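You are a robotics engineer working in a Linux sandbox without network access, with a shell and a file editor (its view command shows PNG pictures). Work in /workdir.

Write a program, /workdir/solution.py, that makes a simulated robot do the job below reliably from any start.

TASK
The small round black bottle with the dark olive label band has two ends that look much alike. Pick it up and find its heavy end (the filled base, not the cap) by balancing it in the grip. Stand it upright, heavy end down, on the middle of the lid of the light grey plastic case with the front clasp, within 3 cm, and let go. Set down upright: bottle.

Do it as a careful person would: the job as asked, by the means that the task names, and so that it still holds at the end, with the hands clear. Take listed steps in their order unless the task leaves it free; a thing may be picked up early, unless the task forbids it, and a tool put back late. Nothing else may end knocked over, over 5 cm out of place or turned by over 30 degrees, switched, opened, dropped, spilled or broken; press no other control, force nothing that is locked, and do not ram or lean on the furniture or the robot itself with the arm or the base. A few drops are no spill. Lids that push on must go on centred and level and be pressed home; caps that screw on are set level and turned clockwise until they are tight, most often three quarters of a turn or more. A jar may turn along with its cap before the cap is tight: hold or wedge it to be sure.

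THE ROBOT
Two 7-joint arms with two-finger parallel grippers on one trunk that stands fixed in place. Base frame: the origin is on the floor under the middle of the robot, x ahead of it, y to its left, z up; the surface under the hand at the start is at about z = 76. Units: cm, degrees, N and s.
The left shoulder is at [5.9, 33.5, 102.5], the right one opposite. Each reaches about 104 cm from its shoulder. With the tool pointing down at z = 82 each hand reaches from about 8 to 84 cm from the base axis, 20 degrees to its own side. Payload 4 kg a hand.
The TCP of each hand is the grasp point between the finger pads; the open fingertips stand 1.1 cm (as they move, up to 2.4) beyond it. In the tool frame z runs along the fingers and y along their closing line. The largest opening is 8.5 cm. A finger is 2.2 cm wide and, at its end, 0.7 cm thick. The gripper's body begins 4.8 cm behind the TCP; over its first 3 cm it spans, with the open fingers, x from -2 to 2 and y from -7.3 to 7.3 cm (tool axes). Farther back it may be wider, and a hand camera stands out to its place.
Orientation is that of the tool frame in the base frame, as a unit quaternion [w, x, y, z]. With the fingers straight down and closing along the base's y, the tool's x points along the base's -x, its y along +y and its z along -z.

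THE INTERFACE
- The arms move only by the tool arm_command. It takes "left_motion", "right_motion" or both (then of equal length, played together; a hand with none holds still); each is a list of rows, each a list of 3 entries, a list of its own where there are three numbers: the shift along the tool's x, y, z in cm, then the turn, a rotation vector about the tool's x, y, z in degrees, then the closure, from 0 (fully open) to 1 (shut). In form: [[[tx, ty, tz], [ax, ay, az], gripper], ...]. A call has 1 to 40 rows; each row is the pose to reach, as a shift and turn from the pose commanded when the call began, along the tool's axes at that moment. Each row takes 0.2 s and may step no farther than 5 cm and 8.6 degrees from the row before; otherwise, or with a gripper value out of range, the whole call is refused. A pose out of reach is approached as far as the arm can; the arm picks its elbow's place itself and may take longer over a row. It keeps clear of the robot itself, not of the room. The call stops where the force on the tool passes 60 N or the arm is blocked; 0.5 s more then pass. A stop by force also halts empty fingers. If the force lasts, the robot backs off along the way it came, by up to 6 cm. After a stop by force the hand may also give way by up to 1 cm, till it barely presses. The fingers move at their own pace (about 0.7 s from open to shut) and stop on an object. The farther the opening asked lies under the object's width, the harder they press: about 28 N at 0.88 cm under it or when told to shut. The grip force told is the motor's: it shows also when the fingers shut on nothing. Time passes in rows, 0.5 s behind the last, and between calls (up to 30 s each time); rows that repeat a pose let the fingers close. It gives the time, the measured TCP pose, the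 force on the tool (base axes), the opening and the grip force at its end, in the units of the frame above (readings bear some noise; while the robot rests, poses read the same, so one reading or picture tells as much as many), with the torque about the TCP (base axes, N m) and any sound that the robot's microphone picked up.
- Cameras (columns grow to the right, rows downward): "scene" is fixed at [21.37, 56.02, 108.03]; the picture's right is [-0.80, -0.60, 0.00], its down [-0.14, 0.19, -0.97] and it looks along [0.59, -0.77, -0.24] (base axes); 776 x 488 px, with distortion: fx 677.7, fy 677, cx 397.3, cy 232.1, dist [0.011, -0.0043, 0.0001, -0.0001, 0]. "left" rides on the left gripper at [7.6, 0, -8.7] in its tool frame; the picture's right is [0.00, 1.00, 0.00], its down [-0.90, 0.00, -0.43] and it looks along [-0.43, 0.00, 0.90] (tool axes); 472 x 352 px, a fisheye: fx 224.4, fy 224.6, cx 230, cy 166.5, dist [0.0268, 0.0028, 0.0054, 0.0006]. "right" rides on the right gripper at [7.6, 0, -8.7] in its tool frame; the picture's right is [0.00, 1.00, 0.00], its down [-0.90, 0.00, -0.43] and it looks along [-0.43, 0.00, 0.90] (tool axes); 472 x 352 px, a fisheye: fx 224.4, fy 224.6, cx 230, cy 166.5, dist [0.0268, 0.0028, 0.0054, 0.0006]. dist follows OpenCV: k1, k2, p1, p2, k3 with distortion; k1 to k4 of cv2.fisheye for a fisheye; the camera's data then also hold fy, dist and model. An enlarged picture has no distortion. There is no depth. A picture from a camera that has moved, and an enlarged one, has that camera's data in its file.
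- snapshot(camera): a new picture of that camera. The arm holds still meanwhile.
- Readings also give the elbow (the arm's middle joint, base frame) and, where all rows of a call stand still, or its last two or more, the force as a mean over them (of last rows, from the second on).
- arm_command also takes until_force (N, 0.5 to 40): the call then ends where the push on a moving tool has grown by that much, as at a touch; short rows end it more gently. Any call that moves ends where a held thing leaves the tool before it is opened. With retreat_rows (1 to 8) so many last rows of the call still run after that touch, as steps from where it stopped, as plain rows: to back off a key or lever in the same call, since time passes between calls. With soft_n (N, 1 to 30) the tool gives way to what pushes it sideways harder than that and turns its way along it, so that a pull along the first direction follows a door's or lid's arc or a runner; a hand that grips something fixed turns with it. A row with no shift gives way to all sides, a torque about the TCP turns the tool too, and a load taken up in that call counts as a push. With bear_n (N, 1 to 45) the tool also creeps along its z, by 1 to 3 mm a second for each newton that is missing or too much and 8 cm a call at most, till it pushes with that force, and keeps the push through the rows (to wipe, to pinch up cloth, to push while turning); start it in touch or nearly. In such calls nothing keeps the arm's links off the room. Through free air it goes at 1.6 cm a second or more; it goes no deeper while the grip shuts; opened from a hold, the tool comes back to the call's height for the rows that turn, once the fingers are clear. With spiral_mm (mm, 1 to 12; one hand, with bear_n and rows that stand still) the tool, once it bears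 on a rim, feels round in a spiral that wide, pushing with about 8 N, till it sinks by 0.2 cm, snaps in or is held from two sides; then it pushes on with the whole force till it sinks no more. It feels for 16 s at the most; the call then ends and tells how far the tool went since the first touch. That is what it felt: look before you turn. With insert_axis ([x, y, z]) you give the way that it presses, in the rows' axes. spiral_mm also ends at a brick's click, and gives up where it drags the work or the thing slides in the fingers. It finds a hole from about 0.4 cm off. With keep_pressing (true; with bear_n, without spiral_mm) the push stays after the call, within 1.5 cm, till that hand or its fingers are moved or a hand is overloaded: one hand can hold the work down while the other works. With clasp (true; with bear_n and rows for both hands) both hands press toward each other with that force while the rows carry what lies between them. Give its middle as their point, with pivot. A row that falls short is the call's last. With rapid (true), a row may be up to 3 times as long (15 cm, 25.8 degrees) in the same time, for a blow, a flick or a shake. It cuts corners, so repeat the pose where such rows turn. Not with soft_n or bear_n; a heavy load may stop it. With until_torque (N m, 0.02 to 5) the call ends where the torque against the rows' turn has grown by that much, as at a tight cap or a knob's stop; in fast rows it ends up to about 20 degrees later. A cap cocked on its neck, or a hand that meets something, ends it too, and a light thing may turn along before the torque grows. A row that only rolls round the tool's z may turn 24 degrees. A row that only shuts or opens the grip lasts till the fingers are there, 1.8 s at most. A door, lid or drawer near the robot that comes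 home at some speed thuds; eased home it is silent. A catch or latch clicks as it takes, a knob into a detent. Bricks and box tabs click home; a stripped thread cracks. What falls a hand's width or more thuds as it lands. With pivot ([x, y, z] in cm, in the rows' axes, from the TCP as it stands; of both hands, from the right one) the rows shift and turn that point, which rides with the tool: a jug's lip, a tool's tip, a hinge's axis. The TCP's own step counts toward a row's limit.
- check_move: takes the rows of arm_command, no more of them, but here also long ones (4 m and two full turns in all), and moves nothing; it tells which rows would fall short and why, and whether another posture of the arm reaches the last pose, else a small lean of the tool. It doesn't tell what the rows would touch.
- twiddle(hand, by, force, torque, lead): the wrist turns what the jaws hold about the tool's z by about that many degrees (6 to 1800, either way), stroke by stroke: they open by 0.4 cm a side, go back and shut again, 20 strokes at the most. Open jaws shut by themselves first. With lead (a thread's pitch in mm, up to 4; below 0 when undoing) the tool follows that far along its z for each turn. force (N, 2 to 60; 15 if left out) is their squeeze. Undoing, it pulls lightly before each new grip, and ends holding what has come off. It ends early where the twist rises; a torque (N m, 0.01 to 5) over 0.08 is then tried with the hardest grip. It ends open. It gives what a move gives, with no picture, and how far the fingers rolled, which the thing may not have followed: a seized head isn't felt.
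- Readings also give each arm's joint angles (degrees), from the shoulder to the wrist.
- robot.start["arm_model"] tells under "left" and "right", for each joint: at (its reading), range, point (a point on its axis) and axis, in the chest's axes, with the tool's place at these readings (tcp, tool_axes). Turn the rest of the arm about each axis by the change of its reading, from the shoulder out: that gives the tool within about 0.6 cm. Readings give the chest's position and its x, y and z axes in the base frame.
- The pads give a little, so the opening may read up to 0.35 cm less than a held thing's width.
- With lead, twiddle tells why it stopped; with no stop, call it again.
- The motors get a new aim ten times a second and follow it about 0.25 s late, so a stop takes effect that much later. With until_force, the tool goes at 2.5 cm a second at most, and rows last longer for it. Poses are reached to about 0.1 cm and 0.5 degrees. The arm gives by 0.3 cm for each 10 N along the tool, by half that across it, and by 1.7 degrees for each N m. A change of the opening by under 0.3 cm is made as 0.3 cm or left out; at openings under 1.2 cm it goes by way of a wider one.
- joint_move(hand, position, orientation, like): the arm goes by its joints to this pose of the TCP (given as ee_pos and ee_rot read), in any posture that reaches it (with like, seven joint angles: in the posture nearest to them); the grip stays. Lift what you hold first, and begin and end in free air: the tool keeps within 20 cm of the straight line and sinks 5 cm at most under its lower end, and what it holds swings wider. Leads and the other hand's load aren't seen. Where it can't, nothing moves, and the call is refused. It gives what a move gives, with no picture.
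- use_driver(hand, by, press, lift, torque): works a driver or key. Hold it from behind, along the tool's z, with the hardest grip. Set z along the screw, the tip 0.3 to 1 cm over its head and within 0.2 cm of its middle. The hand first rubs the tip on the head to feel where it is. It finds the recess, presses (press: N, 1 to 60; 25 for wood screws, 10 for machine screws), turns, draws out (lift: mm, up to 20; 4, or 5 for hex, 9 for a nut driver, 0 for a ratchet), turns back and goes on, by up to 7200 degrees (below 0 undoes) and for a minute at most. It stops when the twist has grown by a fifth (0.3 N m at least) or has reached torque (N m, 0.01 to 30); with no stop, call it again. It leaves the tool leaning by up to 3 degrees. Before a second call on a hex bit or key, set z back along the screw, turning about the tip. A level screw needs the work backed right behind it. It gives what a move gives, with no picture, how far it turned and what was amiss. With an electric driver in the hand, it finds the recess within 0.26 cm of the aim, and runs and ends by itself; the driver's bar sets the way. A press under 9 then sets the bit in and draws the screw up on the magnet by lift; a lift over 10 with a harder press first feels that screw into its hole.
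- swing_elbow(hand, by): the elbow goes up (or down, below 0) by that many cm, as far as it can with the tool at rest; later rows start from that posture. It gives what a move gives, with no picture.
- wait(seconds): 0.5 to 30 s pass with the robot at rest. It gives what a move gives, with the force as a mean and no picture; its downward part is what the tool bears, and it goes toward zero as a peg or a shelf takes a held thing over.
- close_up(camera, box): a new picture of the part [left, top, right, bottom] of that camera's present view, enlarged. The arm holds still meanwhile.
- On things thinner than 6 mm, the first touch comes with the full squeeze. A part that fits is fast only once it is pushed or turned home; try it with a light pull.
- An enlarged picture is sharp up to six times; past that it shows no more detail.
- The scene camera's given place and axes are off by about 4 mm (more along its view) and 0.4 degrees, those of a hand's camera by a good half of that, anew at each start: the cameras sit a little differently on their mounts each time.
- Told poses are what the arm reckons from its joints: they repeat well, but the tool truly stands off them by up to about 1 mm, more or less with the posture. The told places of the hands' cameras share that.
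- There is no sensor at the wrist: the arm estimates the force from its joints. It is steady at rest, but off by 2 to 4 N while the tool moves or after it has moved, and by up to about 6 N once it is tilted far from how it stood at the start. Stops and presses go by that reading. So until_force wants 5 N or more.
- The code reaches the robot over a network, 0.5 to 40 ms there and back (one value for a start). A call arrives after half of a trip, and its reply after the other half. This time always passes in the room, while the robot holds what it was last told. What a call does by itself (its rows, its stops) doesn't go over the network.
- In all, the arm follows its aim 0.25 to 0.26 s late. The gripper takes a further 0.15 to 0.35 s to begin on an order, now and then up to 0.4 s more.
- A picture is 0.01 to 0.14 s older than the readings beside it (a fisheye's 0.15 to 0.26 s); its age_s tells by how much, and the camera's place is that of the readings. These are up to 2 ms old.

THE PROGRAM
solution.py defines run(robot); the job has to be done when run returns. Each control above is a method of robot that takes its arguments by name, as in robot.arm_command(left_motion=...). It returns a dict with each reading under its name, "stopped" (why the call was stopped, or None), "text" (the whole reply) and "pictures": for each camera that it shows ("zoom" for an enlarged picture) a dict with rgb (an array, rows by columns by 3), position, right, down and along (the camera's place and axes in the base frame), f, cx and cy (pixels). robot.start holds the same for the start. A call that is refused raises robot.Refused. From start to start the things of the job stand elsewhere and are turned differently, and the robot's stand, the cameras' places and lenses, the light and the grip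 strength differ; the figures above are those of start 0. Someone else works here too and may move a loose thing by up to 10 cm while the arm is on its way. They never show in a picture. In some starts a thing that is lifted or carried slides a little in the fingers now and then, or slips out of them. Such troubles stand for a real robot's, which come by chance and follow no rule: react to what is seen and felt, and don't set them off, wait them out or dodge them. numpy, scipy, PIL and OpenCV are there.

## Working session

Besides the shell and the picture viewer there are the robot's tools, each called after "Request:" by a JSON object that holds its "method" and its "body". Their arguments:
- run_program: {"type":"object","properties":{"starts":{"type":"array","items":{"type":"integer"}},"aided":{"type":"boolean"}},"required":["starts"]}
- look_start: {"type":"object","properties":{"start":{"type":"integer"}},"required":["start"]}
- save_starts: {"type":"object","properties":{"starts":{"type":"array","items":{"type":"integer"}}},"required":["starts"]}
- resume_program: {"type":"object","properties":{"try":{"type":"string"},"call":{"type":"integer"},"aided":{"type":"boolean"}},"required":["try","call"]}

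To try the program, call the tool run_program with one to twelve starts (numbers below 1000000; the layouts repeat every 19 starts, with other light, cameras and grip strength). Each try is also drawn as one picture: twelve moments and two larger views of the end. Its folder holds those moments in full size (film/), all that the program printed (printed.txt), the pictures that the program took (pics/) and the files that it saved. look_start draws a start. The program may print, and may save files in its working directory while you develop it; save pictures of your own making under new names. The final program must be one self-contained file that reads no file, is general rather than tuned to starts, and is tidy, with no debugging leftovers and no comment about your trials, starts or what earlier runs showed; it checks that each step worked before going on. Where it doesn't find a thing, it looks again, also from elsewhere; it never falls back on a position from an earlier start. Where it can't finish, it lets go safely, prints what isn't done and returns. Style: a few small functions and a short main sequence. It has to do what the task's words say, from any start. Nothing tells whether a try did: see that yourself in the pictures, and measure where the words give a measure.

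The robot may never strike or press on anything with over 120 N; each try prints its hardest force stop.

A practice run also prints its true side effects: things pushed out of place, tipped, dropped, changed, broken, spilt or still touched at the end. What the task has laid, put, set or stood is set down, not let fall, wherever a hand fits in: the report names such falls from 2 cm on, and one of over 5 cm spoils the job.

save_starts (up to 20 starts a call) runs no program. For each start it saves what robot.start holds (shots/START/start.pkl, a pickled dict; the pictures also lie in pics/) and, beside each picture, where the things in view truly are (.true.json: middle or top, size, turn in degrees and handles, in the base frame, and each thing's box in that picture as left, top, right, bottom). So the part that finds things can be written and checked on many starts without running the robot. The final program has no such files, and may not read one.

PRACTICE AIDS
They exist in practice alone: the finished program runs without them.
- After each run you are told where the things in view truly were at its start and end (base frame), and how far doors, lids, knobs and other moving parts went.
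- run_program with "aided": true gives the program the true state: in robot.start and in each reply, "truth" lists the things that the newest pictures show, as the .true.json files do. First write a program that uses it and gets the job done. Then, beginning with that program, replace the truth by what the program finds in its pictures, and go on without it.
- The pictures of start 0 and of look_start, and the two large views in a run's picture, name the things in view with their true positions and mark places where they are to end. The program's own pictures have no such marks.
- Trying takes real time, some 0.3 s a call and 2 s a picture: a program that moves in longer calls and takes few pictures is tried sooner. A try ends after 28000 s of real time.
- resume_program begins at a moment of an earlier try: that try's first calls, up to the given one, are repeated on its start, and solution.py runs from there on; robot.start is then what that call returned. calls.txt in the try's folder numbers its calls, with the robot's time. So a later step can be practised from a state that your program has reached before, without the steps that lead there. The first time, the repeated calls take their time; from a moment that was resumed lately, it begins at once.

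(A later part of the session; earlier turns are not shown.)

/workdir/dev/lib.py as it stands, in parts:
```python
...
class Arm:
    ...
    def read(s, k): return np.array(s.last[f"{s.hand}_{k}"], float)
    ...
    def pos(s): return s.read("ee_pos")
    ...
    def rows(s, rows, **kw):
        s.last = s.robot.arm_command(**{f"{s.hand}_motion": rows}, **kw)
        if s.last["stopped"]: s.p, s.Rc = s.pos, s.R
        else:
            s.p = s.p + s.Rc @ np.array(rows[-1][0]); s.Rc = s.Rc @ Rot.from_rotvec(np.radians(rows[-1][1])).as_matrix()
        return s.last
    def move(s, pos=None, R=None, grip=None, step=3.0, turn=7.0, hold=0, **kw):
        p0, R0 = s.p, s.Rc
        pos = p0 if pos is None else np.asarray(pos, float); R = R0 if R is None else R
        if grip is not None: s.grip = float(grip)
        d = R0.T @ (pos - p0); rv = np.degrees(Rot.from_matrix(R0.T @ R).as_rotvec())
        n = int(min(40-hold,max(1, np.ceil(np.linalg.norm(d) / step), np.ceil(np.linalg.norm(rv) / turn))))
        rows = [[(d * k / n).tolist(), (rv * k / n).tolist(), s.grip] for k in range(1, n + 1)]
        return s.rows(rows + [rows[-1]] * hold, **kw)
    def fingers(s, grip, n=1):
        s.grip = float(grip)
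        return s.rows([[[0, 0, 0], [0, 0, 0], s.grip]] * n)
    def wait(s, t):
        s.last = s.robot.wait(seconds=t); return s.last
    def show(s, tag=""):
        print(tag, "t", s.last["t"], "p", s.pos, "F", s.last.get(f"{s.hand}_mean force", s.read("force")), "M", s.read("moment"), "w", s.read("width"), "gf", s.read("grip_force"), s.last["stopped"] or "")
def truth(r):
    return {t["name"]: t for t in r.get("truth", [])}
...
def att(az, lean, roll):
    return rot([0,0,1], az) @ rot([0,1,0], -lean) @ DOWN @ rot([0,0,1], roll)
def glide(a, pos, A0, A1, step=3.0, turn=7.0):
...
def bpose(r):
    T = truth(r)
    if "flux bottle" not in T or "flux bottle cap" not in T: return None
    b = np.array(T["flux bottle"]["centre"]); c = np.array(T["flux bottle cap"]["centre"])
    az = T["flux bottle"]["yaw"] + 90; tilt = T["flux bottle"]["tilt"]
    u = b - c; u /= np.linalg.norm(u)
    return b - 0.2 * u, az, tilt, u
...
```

```bash
cd /workdir/dev; cat > e6.py <<'EOF'
def state(a):
    mid, az, tilt, u = bpose(a.last)
    s = 1 if u[0] > 0 else -1
    az = np.degrees(np.arctan2(s*u[1], s*u[0])) if False else (az + 90) % 180 - 90
    return mid, az, (90 - tilt) * s
def gf(a, n=3):
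    return np.mean([float(a.wait(0.5)["right_grip_force"]) for i in range(n)])
def scan(a):
    g0 = 0.617
    for dip in (0.2, 0.5):
      for off in (-1.6,-1.2,-0.8,-0.4,0,0.4,0.8,1.2,1.6):
        out = []
        for F in (1.4, 2.2, 3.2):
            mid, az, sink = state(a)
            R = att(az, 45, 180); e = np.array([np.cos(np.radians(az)), np.sin(np.radians(az)), 0])
            mid[2] = 77.66
            p = mid + off * e - [0, 0, dip] - R @ [-1.1, 0, 2.3]
            a.move(p, R, step=0.5, hold=2)
            for i in range(4):
                a.fingers(g0 + F / 190); f = gf(a)
                if f < 8: g0 += 0.6 * (F - f) / 190
                if abs(f - F) < 0.4: break
                a.fingers(0.55)
            if a.grip == 0.55: a.fingers(g0 + F / 190); f = gf(a)
            w = a.read("width"); m0 = state(a)
            a.move(p + [0, 0, 1.2], step=0.12, hold=2)
            m = state(a)
            a.move(p, step=0.25, hold=1)
            a.fingers(0.5)
            out.append(f"f {f:.1f} w {w:.2f} dz {(m[0] - m0[0])[2]:.1f} sink {m[2]:3d}")
        print(f"d{dip} o{off:4}:", " | ".join(out))
def run(robot):
    a = Arm(robot, "right"); l = Arm(robot, "left")
    l.move([40, 42, 105])
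    mid, az, tilt, u = bpose(robot.start)
    A = (az, 45, 180)
    glide(a, mid + [-8, 0, 16], (0, 0, 0), A)
    q = np.array([55, -12, 79.4]); a.move(q, grip=0.61, hold=3)
    for k in range(10):
        a.move(q - [0, 0, 0.8 + 0.1 * k], hold=3); print(round(a.p[2],2), a.pos[2], a.read("force")[2], end=" | ")
    print()
    a.move(q + [0, 0, 5])
    a.move(mid + [-1, 0, 6], grip=0.45)
    robot.snapshot(camera="right")
    scan(a)
    mid, az, sink = state(a); mid[2] = 77.66
    a.move(mid + [0, 0, 6]); glide(a, mid + [0, 0, 6], (az, 45, 180), (az, 0, 180))
    a.move(mid + [0, 0, 0.9], hold=2); a.fingers(1); a.move(mid + [0, 0, 2]); a.move(mid + [-3, 0, 2])
    glide(a, mid + [-3, 0, 2], (az, 0, 180), (az, 0, 0)); a.move(mid + [0, 0, 2]); a.move(mid + [0, 0, 0.95], step=0.3, hold=2); a.fingers(0.45); a.move(mid + [-3, 0, 8])
    glide(a, mid + [-1, 0, 6], (az, 0, 0), (az, 45, 180))
    robot.snapshot(camera="right")
    print("reversed", bpose(a.last))
    scan(a)
EOF
cat lib.py e6.py > ../solution.py
```

```text
(no output)
```

Request:
{"method": "run_program", "body": {"starts": [3], "aided": true}}

```text
start 3: the program ran to its end; ended at 3046 s after 2596 calls; force stops 0; side effects: none; picture: runs/007_start3/film.png
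truly, at the start (base frame, cm): flux bottle middle [63.1, -6.6, 77.6], turned -93.0 degrees; socket set case middle [67.4, 14.6, 78.0], turned -63.0 degrees; flux bottle cap middle [61.5, -6.5, 77.7], turned -93.0 degrees; desk display middle [72.0, -7.0, 81.0], turned -91.0 degrees; extension cord middle [82.0, -15.3, 76.4]; extension cord middle [86.0, -1.7, 76.6]; extension cord socket middle [89.2, -24.4, 77.2], turned 20.0 degrees
truly, at the end (base frame, cm): flux bottle middle [62.9, -5.5, 77.6], turned 92.0 degrees; socket set case middle [67.4, 14.6, 78.0], turned -63.0 degrees; flux bottle cap middle [64.5, -5.5, 77.7], turned 92.0 degrees; desk display middle [72.0, -7.0, 81.0], turned -91.0 degrees; extension cord middle [82.0, -15.3, 76.4]; extension cord middle [86.0, -1.7, 76.6]; long screwdriver middle [92.4, 8.0, 77.1], turned 67.0 degrees; screw bag middle [84.5, 13.9, 76.5], its own corners [[79.8, 12.5, 76.5], [85.9, 9.2, 76.4], [89.0, 15.1, 76.5], [83.1, 18.3, 76.6]], 100% lying open; mounting screw middle [85.2, 12.8, 76.2], turned 18.0 degrees; mounting screw middle [84.7, 13.7, 76.3], turned 13.0 degrees; mounting screw middle [84.3, 14.7, 76.3], turned 6.0 degrees; wire stripper middle [94.6, 4.9, 76.5], turned 68.0 degrees; extension cord socket middle [89.2, -24.4, 77.2], turned 20.0 degrees; wire stripper handle middle [95.6, 2.1, 76.5], turned to 0.0 degrees (shut 0.0, open 18.0); near clamp screw middle [89.0, 15.8, 78.7], turned to 0.0 degrees (shut 720.0, open 0.0); clamp strap middle [90.2, 15.9, 78.5], slid to 0.01 (shut 0.2, open 0.0)
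truly, parts that move: near clamp screw turns from 720 (shut) to 0 (open) degrees: 0 at the start, 0 to 0 on the way, 0 at the end; clamp strap slides from 2 (shut) to 0 (open) mm: 0.1 at the start, 0.1 to 0.1 on the way, 0.1 at the end; first plate screw turns from 1080 (shut) to 0 (open) degrees: 1080 at the start, 1080 to 1080 on the way, 1080 at the end; wire stripper handle turns from 0 (shut) to 18 (open) degrees: 0 at the start, 0 to 0 on the way, 0 at the end
| f 3.3 w 3.29 dz 1.2 sink   1
d0.5 o   0: f 2.9 w 3.29 dz 1.2 sink   1 | f 3.5 w 3.29 dz 1.2 sink   1 | f 18.8 w 3.29 dz 1.2 sink   1
d0.5 o 0.4: f 1.4 w 3.25 dz 1.2 sink   0 | f 3.2 w 3.25 dz 1.2 sink   1 | f 19.2 w 3.25 dz 1.2 sink   1
d0.5 o 0.8: f 3.0 w 3.25 dz 1.2 sink   1 | f 3.3 w 3.25 dz 1.2 sink   1 | f 18.9 w 3.25 dz 1.2 sink   1
d0.5 o 1.2: f 0.1 w 3.25 dz 0.0 sink   1 | f 3.4 w 3.25 dz 1.2 sink  -1 | f 3.3 w 3.25 dz 1.2 sink   1
d0.5 o 1.6: f 3.3 w 3.25 dz 1.2 sink   1 | f 3.1 w 3.25 dz 1.2 sink   1 | f 19.6 w 3.25 dz 1.2 sink   1
reversed (array([63.499, -6.412, 77.612]), 178.0, 89, array([-0.996,  0.062, -0.062]))
d0.2 o-1.6: f 0.4 w 3.25 dz 0.0 sink  -1 | f 3.3 w 3.25 dz 1.1 sink   4 | f 19.3 w 3.25 dz 1.2 sink  -1
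d0.2 o-1.2: f 0.2 w 3.25 dz 0.0 sink  -1 | f 0.8 w 3.25 dz 0.0 sink  -1 | f 3.1 w 3.25 dz 1.2 sink  -1
d0.2 o-0.8: f 1.1 w 3.25 dz 0.0 sink  -1 | f 3.5 w 3.25 dz 1.2 sink  -1 | f 19.2 w 3.25 dz 1.3 sink  -1
d0.2 o-0.4: f 0.0 w 3.25 dz 0.0 sink  -1 | f 3.9 w 3.25 dz 1.2 sink  -1 | f 18.6 w 3.25 dz 1.2 sink  -1
d0.2 o   0: f 0.0 w 3.25 dz 0.0 sink  -1 | f 3.1 w 3.25 dz 1.2 sink  -1 | f 19.2 w 3.25 dz 1.2 sink  -1
d0.2 o 0.4: f 3.1 w 3.29 dz 1.3 sink  -1 | f 0.5 w 3.29 dz 0.0 sink  -1 | f 3.4 w 3.29 dz 1.3 sink  -1
d0.2 o 0.8: f 1.0 w 3.33 dz 0.1 sink   0 | f 3.2 w 3.33 dz 1.2 sink  -6 | f 5.3 w 3.29 dz 1.2 sink  -1
d0.2 o 1.2: f 1.3 w 3.29 dz 0.7 sink -19 | f 1.3 w 3.29 dz 0.1 sink   0 | f 3.3 w 3.29 dz 1.2 sink  -1
d0.2 o 1.6: f 1.2 w 3.33 dz 0.0 sink   0 | f 2.3 w 3.33 dz 0.6 sink -18 | f 18.4 w 3.33 dz 1.2 sink   0
d0.5 o-1.6: f 0.1 w 3.25 dz 0.0 sink  -1 | f 0.5 w 3.25 dz 0.0 sink  -1 | f 3.1 w 3.25 dz 1.2 sink  -1
d0.5 o-1.2: f 0.4 w 3.25 dz 0.0 sink  -1 | f 3.4 w 3.25 dz 1.2 sink  -1 | f 19.3 w 3.25 dz 1.3 sink  -1
d0.5 o-0.8: f 0.1 w 3.25 dz 0.0 sink  -1 | f 0.5 w 3.25 dz 0.0 sink  -1 | f 18.9 w 3.25 dz 1.2 sink  -1
d0.5 o-0.4: f 0.1 w 3.25 dz 0.0 sink  -1 | f 0.7 w 3.25 dz 0.0 sink  -1 | f 3.6 w 3.25 dz 1.2 sink  -1
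d0.5 o   0: f 1.3 w 3.29 dz -0.0 sink  -1 | f 3.1 w 3.29 dz 1.2 sink  -1 | f 3.5 w 3.29 dz 1.2 sink  -1
d0.5 o 0.4: f 1.5 w 3.29 dz 0.8 sink -26 | f 0.8 w 3.29 dz 0.0 sink  -1 | f 3.4 w 3.29 dz 1.1 sink  -6
d0.5 o 0.8: f 1.2 w 3.33 dz 0.1 sink   0 | f 2.5 w 3.29 dz 1.2 sink  -1 | f 5.4 w 3.33 dz 1.2 sink  -1
d0.5 o 1.2: f 1.0 w 3.33 dz 0.1 sink   0 | f 0.8 w 3.33 dz 0.0 sink  -1 | f 3.1 w 3.29 dz 1.2 sink  -2
d0.5 o 1.6: f 0.4 w 3.33 dz 0.1 sink   0 | f 3.4 w 3.33 dz 0.7 sink -19 | f 18.6 w 3.33 dz 1.2 sink  -1
```

```bash
cd /workdir/runs/007_start3; head -16 printed.txt
```

```text
78.6 78.57 2.8 | 78.5 78.47 1.6 | 78.4 78.42 2.6 | 78.3 78.42 4.1 | 78.2 78.43 6.0 | 78.1 78.43 8.1 | 78.0 78.43 10.1 | 77.9 78.43 12.2 | 77.8 78.43 14.1 | 77.7 78.42 16.2 | 
d0.2 o-1.6: f 0.8 w 3.33 dz 0.6 sink  18 | f 3.7 w 3.33 dz 0.6 sink  18 | f 19.0 w 3.33 dz 1.1 sink   0
d0.2 o-1.2: f 1.5 w 3.33 dz 0.7 sink  21 | f 3.1 w 3.33 dz 0.9 sink  14 | f 3.3 w 3.29 dz 1.2 sink   1
d0.2 o-0.8: f 2.8 w 3.33 dz 1.2 sink   1 | f 2.9 w 3.29 dz 1.2 sink   1 | f 18.6 w 3.29 dz 1.2 sink   1
d0.2 o-0.4: f 1.4 w 3.29 dz 0.8 sink  25 | f 3.3 w 3.29 dz 1.2 sink   1 | f 18.4 w 3.29 dz 1.2 sink   1
d0.2 o   0: f 1.5 w 3.25 dz 1.2 sink   1 | f 3.3 w 3.25 dz 1.2 sink   1 | f 19.4 w 3.25 dz 1.2 sink   1
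d0.2 o 0.4: f 0.3 w 3.25 dz 0.0 sink   1 | f 3.4 w 3.25 dz 1.2 sink   1 | f 19.2 w 3.25 dz 1.2 sink   1
d0.2 o 0.8: f 3.7 w 3.25 dz 1.1 sink   1 | f 0.9 w 3.25 dz 0.0 sink   1 | f 3.0 w 3.25 dz 1.2 sink   1
d0.2 o 1.2: f 0.3 w 3.25 dz 0.0 sink   1 | f 3.4 w 3.25 dz 1.2 sink   1 | f 19.0 w 3.25 dz 1.2 sink   1
d0.2 o 1.6: f 3.2 w 3.25 dz 1.0 sink  -7 | f 3.4 w 3.25 dz 1.2 sink   1 | f 18.9 w 3.25 dz 1.3 sink   1
d0.5 o-1.6: f 19.2 w 3.33 dz 1.2 sink   1 | f 19.1 w 3.33 dz 1.2 sink   1 | f 19.2 w 3.33 dz 1.1 sink   0
d0.5 o-1.2: f 19.1 w 3.33 dz 1.3 sink   1 | f 18.5 w 3.33 dz 1.2 sink   1 | f 19.1 w 3.33 dz 1.3 sink   1
d0.5 o-0.8: f 18.4 w 3.33 dz 1.3 sink   1 | f 18.4 w 3.33 dz 1.1 sink   1 | f 18.3 w 3.33 dz 1.2 sink   1
d0.5 o-0.4: f 1.0 w 3.29 dz 0.8 sink  23 | f 3.0 w 3.33 dz 1.2 sink   1 | f 3.3 w 3.29 dz 1.2 sink   1
d0.5 o   0: f 2.9 w 3.29 dz 1.2 sink   1 | f 3.5 w 3.29 dz 1.2 sink   1 | f 18.8 w 3.29 dz 1.2 sink   1
d0.5 o 0.4: f 1.4 w 3.25 dz 1.2 sink   0 | f 3.2 w 3.25 dz 1.2 sink   1 | f 19.2 w 3.25 dz 1.2 sink   1
```

```bash
cd /workdir/runs/003_start1; head -c 330 printed.txt; echo; cd /workdir/dev; cat > e7.py <<'EOF'
def run(robot):
    a = Arm(robot, "right"); l = Arm(robot, "left")
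    l.move([40, 42, 105])
    mid, az, tilt, u = bpose(robot.start)
    A = (az, 45, 180)
    glide(a, mid + [-8, 0, 16], (0, 0, 0), A)
    a.move(mid + [-1, 0, 6], grip=0.45)
    for pre in (0.55, 0.554, 0.67):
        out = []
        for g in np.arange(0.604, 0.633, 0.003):
            a.fingers(pre); a.fingers(g); out.append(float(a.read("width")))
        print("air", pre, out)
    a.fingers(0.45)
    R = att(az, 45, 180); e = np.array([np.cos(np.radians(az)), np.sin(np.radians(az)), 0])
    mid[2] = 77.66
    p = mid + 0.6 * e - [0, 0, 0.5] - R @ [-1.1, 0, 2.3]
    a.move(p, R, step=0.5, hold=2); a.fingers(0.7); a.fingers(0.55)
    for pre in (0.55, 0.554, 0.68):
        out = []
        for g in np.arange(0.610, 0.639, 0.003):
            a.fingers(pre); a.fingers(g); f1 = float(a.read("grip_force")); a.wait(0.5); out.append((f1, float(a.read("grip_force"))))
        print("on", pre, out)
    a.fingers(0.55)
    out = []
    for g in np.arange(0.610, 0.645, 0.003):
        a.fingers(g); out.append((float(a.read("width")), float(a.read("grip_force"))))
    print("creep", out)
    a.fingers(0.55)
    out = []
    for g in np.arange(0.610, 0.639, 0.003):
        a.fingers(0.55); a.grip = g
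        a.rows([[[0,0,0],[0,0,0],float(x)] for x in np.linspace(0.55, g, 6)[1:]]); out.append((float(a.read("width")), float(a.read("grip_force"))))
    print("ramp", out)
    a.fingers(0.5)
EOF
cat lib.py e7.py > ../solution.py
```

```text
0.2 6.84 0.0 | 0.4 5.11 0.1 | 0.5 4.25 0.1 | 0.6 3.43 0.0 | 0.7 2.52 0.1 | 0.8 1.73 0.0 | 0.7 2.52 0.0 | 0.6 3.43 0.1 | 0.5 4.25 0.0 | 0.6 3.43 0.1 | 0.59 3.43 0.0 | 0.58 3.43 0.0 | 0.57 3.72 0.1 | 0.56 3.72 0.1 | 0.5 4.25 0.0 | 0.0 8.52 0.2 | ([63.1, -11.6, 77.6], [61.5, -11.5, 77.7], 89, -93.0)
down t 20.7 p [ 62.9  -11.55  78
```

Request:
{"method": "run_program", "body": {"starts": [3], "aided": true}}

```text
start 3: the program ran to its end; ended at 219 s after 193 calls; force stops 0; side effects: none; picture: runs/008_start3/film.png
truly, at the start (base frame, cm): flux bottle middle [63.1, -6.6, 77.6], turned -93.0 degrees; socket set case middle [67.4, 14.6, 78.0], turned -63.0 degrees; flux bottle cap middle [61.5, -6.5, 77.7], turned -93.0 degrees; desk display middle [72.0, -7.0, 81.0], turned -91.0 degrees; extension cord middle [82.0, -15.3, 76.4]; extension cord middle [86.0, -1.7, 76.6]; extension cord socket middle [89.2, -24.4, 77.2], turned 20.0 degrees
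truly, at the end (base frame, cm): flux bottle middle [63.2, -6.6, 77.6], turned -93.0 degrees; socket set case middle [67.4, 14.6, 78.0], turned -63.0 degrees; flux bottle cap middle [61.6, -6.5, 77.7], turned -93.0 degrees; desk display middle [72.0, -7.0, 81.0], turned -91.0 degrees; extension cord middle [82.0, -15.3, 76.4]; extension cord middle [86.0, -1.7, 76.6]; long screwdriver middle [92.4, 8.0, 77.1], turned 67.0 degrees; screw bag middle [84.5, 13.9, 76.5], its own corners [[79.8, 12.5, 76.5], [85.9, 9.2, 76.4], [89.0, 15.1, 76.5], [83.1, 18.3, 76.6]], 100% lying open; mounting screw middle [85.2, 12.8, 76.2], turned 18.0 degrees; mounting screw middle [84.7, 13.7, 76.3], turned 13.0 degrees; mounting screw middle [84.3, 14.7, 76.3], turned 6.0 degrees; extension cord socket middle [89.2, -24.4, 77.2], turned 20.0 degrees; wire stripper middle [94.6, 4.9, 76.5], turned 68.0 degrees; wire stripper handle middle [95.6, 2.1, 76.5], turned to 0.0 degrees (shut 0.0, open 18.0); near clamp screw middle [89.0, 15.8, 78.7], turned to 0.0 degrees (shut 720.0, open 0.0); clamp strap middle [90.2, 15.9, 78.5], slid to 0.01 (shut 0.2, open 0.0)
truly, parts that move: near clamp screw turns from 720 (shut) to 0 (open) degrees: 0 at the start, 0 to 0 on the way, 0 at the end; clamp strap slides from 2 (shut) to 0 (open) mm: 0.1 at the start, 0.1 to 0.1 on the way, 0.1 at the end; first plate screw turns from 1080 (shut) to 0 (open) degrees: 1080 at the start, 1080 to 1080 on the way, 1080 at the end; wire stripper handle turns from 0 (shut) to 18 (open) degrees: 0 at the start, 0 to 0 on the way, 0 at the end
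air 0.55 [3.4, 3.33, 3.33, 3.33, 3.33, 3.19, 3.19, 3.19, 3.19, 3.12]
air 0.554 [3.4, 3.33, 3.33, 3.33, 3.33, 3.19, 3.19, 3.19, 3.19, 3.12]
air 0.67 [3.4, 3.33, 3.33, 3.33, 3.33, 3.19, 3.19, 3.19, 3.19, 3.12]
on 0.55 [(0.0, 0.0), (0.1, 0.1), (0.2, 0.0), (0.1, 0.1), (0.0, 0.1), (2.5, 2.2), (3.7, 3.9), (3.7, 4.5), (18.3, 18.7), (18.8, 18.7)]
on 0.554 [(0.0, 0.1), (0.0, 0.0), (0.0, 0.1), (0.0, 0.2), (2.1, 2.4), (0.4, 0.5), (3.4, 3.2), (3.2, 3.6), (17.9, 18.8), (19.0, 18.9)]
on 0.68 [(0.1, 0.0), (0.0, 0.1), (0.0, 0.0), (0.1, 0.0), (0.1, 0.1), (2.5, 2.3), (2.6, 2.3), (2.5, 2.0), (5.5, 5.4), (19.2, 18.8)]
creep [(3.29, 0.1), (3.29, 0.1), (3.29, 0.1), (3.29, 0.0), (3.29, 0.0), (3.29, 0.1), (3.29, 0.0), (3.29, 0.0), (3.29, 0.0), (3.29, 0.1), (3.25, 18.8), (3.25, 18.0)]
ramp [(3.29, 0.1), (3.44, 0.0), (3.25, 0.4), (3.25, 0.1), (3.25, 3.7), (3.25, 3.7), (3.25, 3.7), (3.25, 3.6), (3.25, 18.3), (3.25, 18.5)]
```

```bash
cd /workdir/dev; cat > e8.py <<'EOF'
DATA = []
def shot(robot, a, tag, box=None, cam="right"):
    r = robot.close_up(camera=cam, box=box) if box else robot.snapshot(camera=cam)
    pic = r["pictures"]["zoom" if box else cam]
    T = truth(r)
    DATA.append(dict(tag=tag, pic=pic, truth={k: T[k] for k in T if k in ("flux bottle", "flux bottle cap", "socket set case", "desk display")}, pos=a.pos, R=a.R, width=float(a.read("width"))))
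    return r
def state(r):
    m = bpose(r)
    if m is None: return None
    mid, az, tilt, u = m
    s = 1 if u[0] > 0 else -1
    return mid, (az + 90) % 180 - 90, (90 - tilt) * s, u
def head(az): return np.array([np.cos(np.radians(az)), np.sin(np.radians(az)), 0])
BOX = [140, 110, 320, 290]
def run(robot):
    try: job(robot)
    finally: pickle.dump(DATA, open("data.pkl", "wb"))
def job(robot):
    a = Arm(robot, "right"); l = Arm(robot, "left")
    l.move([40, 42, 105])
    A = (0, 45, 180)
    glide(a, [49, -4, 95], (0, 0, 0), A); a.move(hold=1)
    shot(robot, a, "pads", BOX[:0] + [110, 150, 350, 290])
    r = shot(robot, a, "survey")
    print("start", state(robot.start)[:3], "survey", state(r)[:3], truth(robot.start)["socket set case"]["centre"])
    mid, az, sink, u = state(r)
    a.move(mid + [-2, 0, 10], hold=1); r = shot(robot, a, "hover", [130, 90, 330, 290])
    mid, az, sink, u = state(r); print("hover", mid, az)
    glide(a, mid + [-1, 0, 5.5], A, (az, 45, 180)); A = (az, 45, 180); a.move(grip=0.35, hold=2)
    r = shot(robot, a, "near", BOX); mid, az, sink, u = state(r); print("near", mid, az)
    G = {-1: 0.615, 1: 0.625}; F = {-1: 2.8, 1: 2.8}
    for ratio in (1.9, 2.4):
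        for side in (-1, 1):
            R = att(az, 45, 180); mid[2] = 77.66; tries = []
            for i in range(8):
                x = side * min(1.9, F[side] / ratio)
                p = mid + x * head(az) - [0, 0, 0.4] - R @ [-1.1, 0, 2.3]
                if np.linalg.norm(p - a.p) > 0.02: a.move(p, R, step=0.8, hold=1)
                a.fingers(G[side]); f = float(a.read("grip_force"))
                if 1.0 < f < 6: f = np.mean([f] + [float(a.wait(0.5)["right_grip_force"]) for i in range(2)])
                tries.append((round(G[side], 3), round(float(f), 1)))
                if f < 1.5: G[side] += 0.005
                elif f > 4.6: G[side] -= 0.005
                else:
                    ok = abs(min(1.9, f / ratio) - abs(x)) < 0.2
                    F[side] = f
                    if ok: break
                a.fingers(0.55)
            else:
                print("no pinch", side, tries); continue
            m0 = state(shot(robot, a, "pinch", BOX)); xt = (a.pos + a.R @ [-1.1, 0, 2.3] - m0[0]) @ head(az)
            a.move(p + [0, 0, 1.2], step=0.15, hold=2); st = a.last["stopped"]; f2 = a.read("grip_force")
            m = state(shot(robot, a, "lifted", BOX))
            a.move(p, step=0.25, hold=1); a.fingers(0.5)
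            print(f"TRIAL x {xt:.2f} f {f:.2f} {f2} r {f/abs(xt):.2f} dz {(m[0]-m0[0])[2]:.1f} sink {m[2]} {st or ''}", tries)
            mid, az, sink, u = state(a.last)
    for attempt in range(3):
        r = shot(robot, a, "regrip", BOX); mid, az, sink, u = state(r); mid[2] = 77.66
        R = att(az, 45, 180); p = mid - [0, 0, 1.25] - R @ [-1.1, 0, 2.3]
        a.move(p, R, step=0.8, hold=1); a.fingers(1.0); a.show("grip")
        a.move(p + [0, 0, 3], step=0.5, hold=1); a.show("lift")
        if a.read("width") > 2.5: break
        print("LOST at lift", state(a.last)); a.fingers(0.35); a.move(p + [0, 0, 4])
    shot(robot, a, "held", BOX)
    glide(a, a.p + [-2, 0, 0], (az, 45, 180), (az, 45, 0)); a.show("turned")
    r = shot(robot, a, "held2", BOX); print("in hand", bpose(r), a.R.T @ (bpose(r)[0] - a.pos))
    if a.read("width") < 2.5: print("LOST in turn"); return
    case = np.array(truth(robot.snapshot(camera="scene"))["socket set case"]["centre"]); case[2] = 80
    az2 = np.degrees(np.arctan2(case[1] + 33.5, case[0] - 5.9)) - 20
    a.move(a.p + [-2, 0, 5])
    glide(a, case - 10 * head(az2) + [0, 0, 9], (az, 45, 0), (az2, 45, 0)); a.move(hold=1); a.show("before case"); print(a.last["right_joint angles"])
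    r = shot(robot, a, "case"); case = np.array(truth(r)["socket set case"]["centre"]); case[2] = 80; print("case", case)
    if a.read("width") < 2.5: print("LOST in carry", bpose(r)); return
    off = a.R @ (R.T @ (mid - p))
    q = case + [0, 0, 2.2] - off
    a.move(q + [0, 0, 1.5], hold=1); a.show("over"); print(a.last["right_joint angles"])
    r = shot(robot, a, "held3", BOX); print("in hand", bpose(r), a.R.T @ (bpose(r)[0] - a.pos))
    a.move(q + [0, 0, -1.0], step=0.1, until_force=6); a.show(f"touch {q[2]:.2f}")
    a.fingers(0.3); a.show("open")
    a.move(a.p - 7 * a.Rc[:, 2], step=1.5, hold=1)
    r = shot(robot, a, "stood"); print("END", bpose(r))
    r = shot(robot, a, "stoodzoom", [140, 40, 320, 220])
EOF
cat lib.py e8.py > ../solution.py
```

```text
(no output)
```

Request:
{"method": "run_program", "body": {"starts": [0,13], "aided": true}}

```text
start 0: the program ran to its end; ended at 108 s after 94 calls; force stops 0; side effects: none; picture: runs/009_start0/film.png
truly, at the start (base frame, cm): flux bottle middle [68.1, -6.6, 77.6], turned -93.0 degrees; socket set case middle [72.8, 14.0, 78.0], turned -79.0 degrees; flux bottle cap middle [66.5, -6.5, 77.7], turned -93.0 degrees; desk display middle [77.0, -7.0, 81.0], turned -91.0 degrees; extension cord middle [87.0, -15.3, 76.4]; string light bundle middle [89.6, -41.2, 78.2], turned -78.0 degrees; extension cord socket middle [94.2, -24.4, 77.2], turned 20.0 degrees
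truly, at the end (base frame, cm): flux bottle middle [72.8, 14.1, 82.0], turned 119.0 degrees; socket set case middle [72.8, 14.0, 78.0], turned -79.0 degrees; flux bottle cap middle [72.8, 14.1, 83.6], turned 119.0 degrees; desk display middle [77.0, -7.0, 81.0], turned -91.0 degrees; screw bag middle [89.5, 13.9, 76.5], its own corners [[84.8, 12.5, 76.5], [90.9, 9.2, 76.4], [94.0, 15.1, 76.5], [88.1, 18.3, 76.6]], 100% lying open; mounting screw middle [89.3, 14.7, 76.3], turned 6.0 degrees; mounting screw middle [89.7, 13.7, 76.3], turned 13.0 degrees; mounting screw middle [90.2, 12.8, 76.2], turned 18.0 degrees; near clamp screw middle [94.0, 15.8, 78.7], turned to 0.0 degrees (shut 720.0, open 0.0); first plate screw middle [94.8, 18.4, 80.6], turned to 1080.0 degrees (shut 1080.0, open 0.0); white dimmer knob middle [94.2, 22.6, 81.4], turned to 0.0 degrees (shut 0.0, open 300.0); clamp strap middle [95.2, 15.9, 78.5], slid to 0.01 (shut 0.2, open 0.0); extension cord middle [91.0, -1.7, 76.6]; white dimmer middle [94.2, 22.6, 79.3], turned -82.0 degrees; loyalty card middle [87.4, 31.4, 76.0], turned -101.0 degrees; white metal box middle [94.3, 21.8, 78.0], turned -82.0 degrees
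truly, parts that move: wire stripper handle turns from 0 (shut) to 18 (open) degrees: 0 at the start, 0 to 0 on the way, 0 at the end; spinner wheel turns from 0 (shut) to 360 (open) degrees: -0 at the start, -0 to -0 on the way, -0 at the end; white dimmer knob turns from 0 (shut) to 300 (open) degrees: 0 at the start, 0 to 0 on the way, 0 at the end; second plate screw turns from 1080 (shut) to 0 (open) degrees: 1080 at the start, 1080 to 1080 on the way, 1080 at the end; near clamp screw turns from 720 (shut) to 0 (open) degrees: 0 at the start, 0 to 0 on the way, 0 at the end; first plate screw turns from 1080 (shut) to 0 (open) degrees: 1080 at the start, 1080 to 1080 on the way, 1080 at the end; clamp strap slides from 2 (shut) to 0 (open) mm: 0.1 at the start, 0.1 to 0.1 on the way, 0.1 at the end
start (array([67.901, -6.588, 77.612]), -3.0, 1) survey (array([67.901, -6.588, 77.612]), -3.0, 1) [72.8, 14.0, 78.0]
hover [67.901 -6.588 77.612] -3.0
near [67.901 -6.588 77.612] -3.0
TRIAL x -1.18 f 2.17 1.8 r 1.83 dz 0.9 sink 10  [(0.615, 0.1), (0.62, 2.3), (0.62, 2.2)]
TRIAL x 1.48 f 2.63 2.8 r 1.78 dz 1.3 sink 1  [(0.625, 1.3), (0.63, 2.6)]
TRIAL x -1.00 f 1.83 1.4 r 1.83 dz 0.8 sink 18  [(0.62, 1.8)]
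TRIAL x 1.12 f 3.00 2.4 r 2.67 dz 1.2 sink 1  [(0.63, 0.9), (0.635, 18.3), (0.63, 1.7), (0.63, 2.7), (0.63, 3.0)]
grip t 87.0 p [67.14 -6.64 78.8 ] F [0.16, -0.27, 0.64] M [ 0.05 -0.01  0.07] w 3.26 gf 28.0 
lift t 89.0 p [67.21 -6.63 81.8 ] F [-0.6 -0.7 -0.5] M [ 0.09 -0.07 -0.02] w 3.26 gf 27.8 
turned t 95.3 p [65.17 -6.63 81.8 ] F [ 0.4 -0.2 -2.9] M [-0.04 -0.22 -0.04] w 3.26 gf 27.9 
in hand (array([66.3, -6.7, 81. ]), 189.0, 1, array([ 0.,  0., -1.])) [-0.233  0.011  1.366]
before case t 99.3 p [63.14 11.34 88.96] F [-0.37, -0.34, -2.13] M [ 0.06 -0.32 -0.03] w 3.26 gf 27.8 
[70.0, 50.1, 40.6, 89.1, 150.8, -10.1, -9.7]
case [72.8 14.  80. ]
over t 100.8 p [71.7  13.66 84.45] F [ 0.1 -0.6 -1.2] M [ 0.   -0.18 -0.14] w 3.26 gf 27.7 
[60.4, 61.5, 38.3, 70.9, 148.0, -15.4, -8.4]
in hand (array([72.8, 14. , 83.4]), 209.0, 0, array([ 0.,  0., -1.])) [-0.069  0.036  1.556]
touch 83.05 t 105.2 p [71.71 13.72 83.31] F [0.9 0.  1.3] M [-0.03 -0.06 -0.08] w 3.26 gf 28.2 stopped in row 19 (right hand): the force on the tool changed by as much as was asked; the commanded pose now lies on the row's line, as far along as the tool got
open t 106.5 p [71.71 13.72 83.31] F [0.26, 0.33, 0.64] M [-0.1  -0.19 -0.05] w 5.98 gf 0.0 
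END (array([72.8, 14.1, 82.2]), 209.0, 0, array([ 0.,  0., -1.]))

start 13: the program ran to its end; ended at 117 s after 101 calls; force stops 0; side effects: none; picture: runs/009_start13/film.png
truly, at the start (base frame, cm): flux bottle middle [73.1, -6.6, 77.6], turned -93.0 degrees; socket set case middle [76.8, 13.5, 78.0], turned -14.0 degrees; flux bottle cap middle [71.5, -6.5, 77.7], turned -93.0 degrees; desk display middle [82.0, -7.0, 81.0], turned -91.0 degrees; extension cord middle [92.0, -15.3, 76.4]
truly, at the end (base frame, cm): flux bottle middle [76.9, 13.5, 82.0], turned 117.0 degrees; socket set case middle [76.8, 13.5, 78.0], turned -14.0 degrees; flux bottle cap middle [76.9, 13.5, 83.6], turned 117.0 degrees; desk display middle [82.0, -7.0, 81.0], turned -91.0 degrees; screw bag middle [94.5, 13.9, 76.5], its own corners [[89.8, 12.5, 76.5], [95.9, 9.2, 76.4], [99.0, 15.1, 76.5], [93.1, 18.3, 76.6]], 100% lying open; mounting screw middle [94.7, 13.7, 76.3], turned 13.0 degrees; mounting screw middle [95.2, 12.8, 76.2], turned 18.0 degrees; first plate screw middle [99.8, 18.5, 80.6], turned to 1080.0 degrees (shut 1080.0, open 0.0); extension cord middle [96.0, -1.6, 76.6]; white dimmer knob middle [99.2, 22.6, 81.4], turned to 0.0 degrees (shut 0.0, open 300.0); loyalty card middle [92.4, 31.4, 76.0], turned -101.0 degrees; white dimmer middle [99.2, 22.6, 79.3], turned -82.0 degrees; white metal box middle [99.3, 21.8, 78.0], turned -82.0 degrees; second plate screw middle [98.6, 26.7, 80.6], turned to 1080.0 degrees (shut 1080.0, open 0.0); long screwdriver middle [102.4, 8.0, 77.1], turned 67.0 degrees; wire stripper middle [104.6, 4.9, 76.5], turned 68.0 degrees
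truly, parts that move: wire stripper handle turns from 0 (shut) to 18 (open) degrees: 0 at the start, 0 to 0 on the way, 0 at the end; spinner wheel turns from 0 (shut) to 360 (open) degrees: -0 at the start, -0 to -0 on the way, -0 at the end; white dimmer knob turns from 0 (shut) to 300 (open) degrees: 0 at the start, 0 to 0 on the way, 0 at the end; first plate screw turns from 1080 (shut) to 0 (open) degrees: 1080 at the start, 1080 to 1080 on the way, 1080 at the end; second plate screw turns from 1080 (shut) to 0 (open) degrees: 1080 at the start, 1080 to 1080 on the way, 1080 at the end
start (array([72.901, -6.588, 77.612]), -3.0, 1) survey (array([72.901, -6.588, 77.612]), -3.0, 1) [76.8, 13.5, 78.0]
hover [72.901 -6.588 77.612] -3.0
near [72.901 -6.588 77.612] -3.0
no pinch -1 [(0.615, 0.5), (0.62, 2.2), (0.62, 2.8), (0.62, 0.8), (0.625, 18.3), (0.62, 1.7), (0.62, 2.6), (0.62, 1.1)]
TRIAL x 1.38 f 2.77 2.8 r 2.00 dz 1.2 sink -1  [(0.625, 0.6), (0.63, 2.8)]
TRIAL x -1.06 f 2.17 1.1 r 2.05 dz 1.0 sink 9  [(0.625, 2.2)]
TRIAL x 1.27 f 2.90 3.0 r 2.29 dz 1.2 sink 1  [(0.63, 1.8), (0.63, 3.1), (0.63, 2.9)]
grip t 95.6 p [72.17 -6.59 78.89] F [1.48, -1.87, 1.78] M [0.16 0.1  0.17] w 3.28 gf 34.2 
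lift t 97.5 p [72.11 -6.66 81.81] F [ 1.9 -1.4  0. ] M [ 0.26 -0.02  0.06] w 3.28 gf 33.4 
turned t 103.8 p [70.19 -6.65 81.86] F [ 1.1 -1.6  1.5] M [0.23 0.2  0.13] w 3.28 gf 34.3 
in hand (array([71.4, -6.7, 81. ]), 190.0, 1, array([ 0.,  0., -1.])) [-0.244  0.018  1.465]
before case t 107.8 p [67.06 11.12 89.01] F [0.9, -0.27, 0.52] M [ 0.07  0.17 -0.04] w 3.28 gf 33.6 
[43.2, 48.0, -2.0, 81.1, 68.0, 24.3, 92.0]
case [76.8 13.5 80. ]
over t 109.3 p [75.66 13.22 84.53] F [ 1.3 -1.8  0. ] M [0.26 0.06 0.16] w 3.28 gf 34.0 
[36.2, 61.4, -9.4, 60.7, 62.1, 28.6, 107.2]
in hand (array([76.9, 13.5, 83.7]), 207.0, 1, array([ 0.,  0., -1.])) [-0.313 -0.018  1.486]
touch 83.04 t 114.1 p [75.65 13.21 83.05] F [ 0.4 -0.9  3. ] M [0.15 0.03 0.05] w 3.28 gf 33.4 stopped in row 21 (right hand): the force on the tool changed by as much as was asked; the commanded pose now lies on the row's line, as far along as the tool got
open t 115.4 p [75.65 13.21 83.04] F [0.6, -0.67, 2.47] M [0.14 0.   0.04] w 5.99 gf 0.1 
END (array([76.9, 13.5, 82.2]), 207.0, 0, array([ 0.,  0., -1.]))
```

View /workdir/runs/009_start13/film.png

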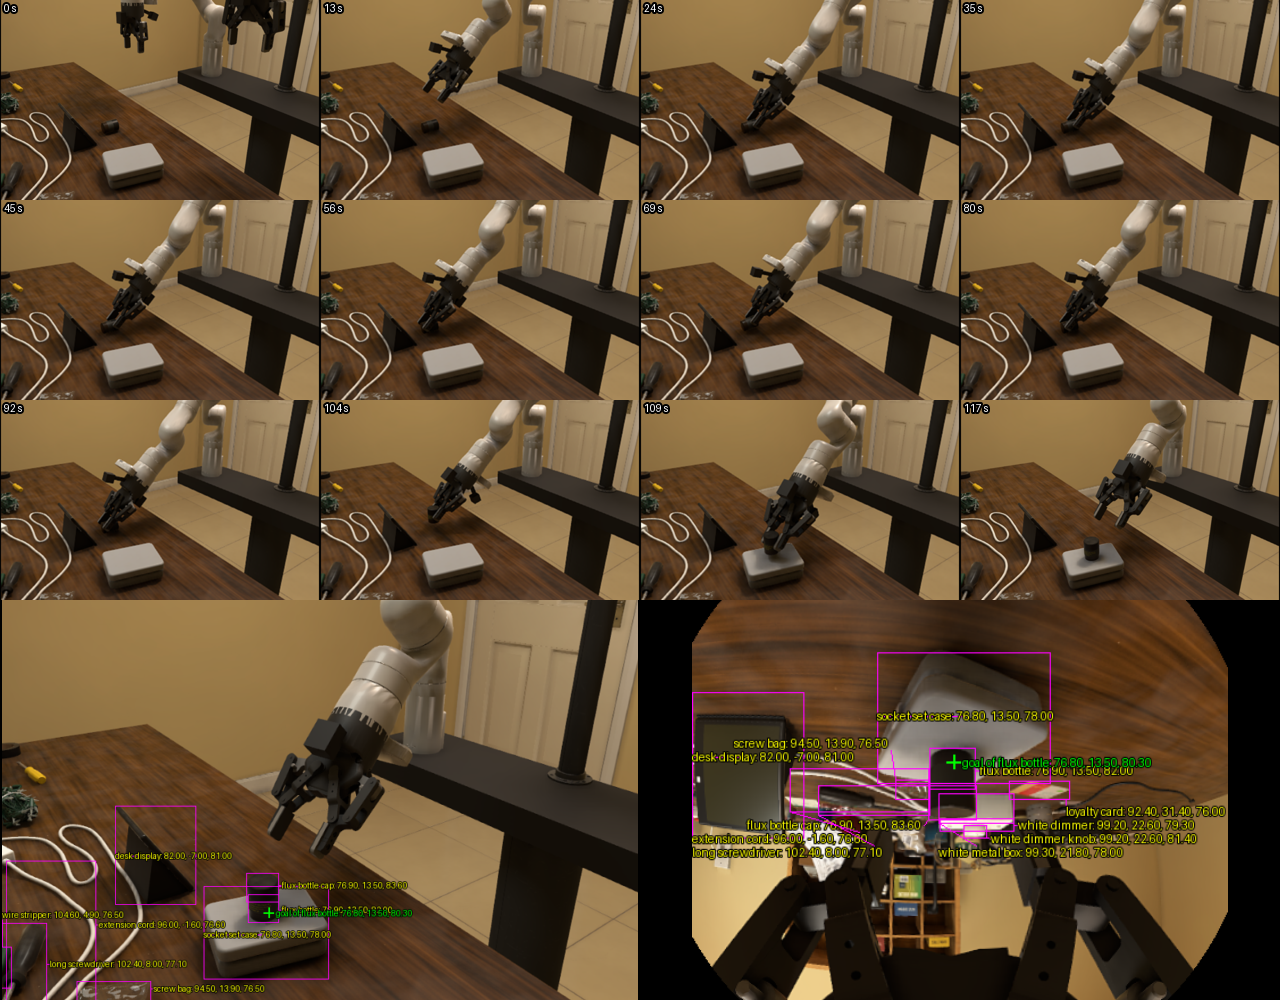

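```bash
cd /workdir/dev; cat > quiet.py <<'EOF'
import builtins
_LOG = open("log.txt", "w")
def print(*a, **k):
    builtins.print(*a, **k, file=_LOG); _LOG.flush()
EOF
cat quiet.py lib.py e8.py > ../solution.py
```

```text
(no output)
```

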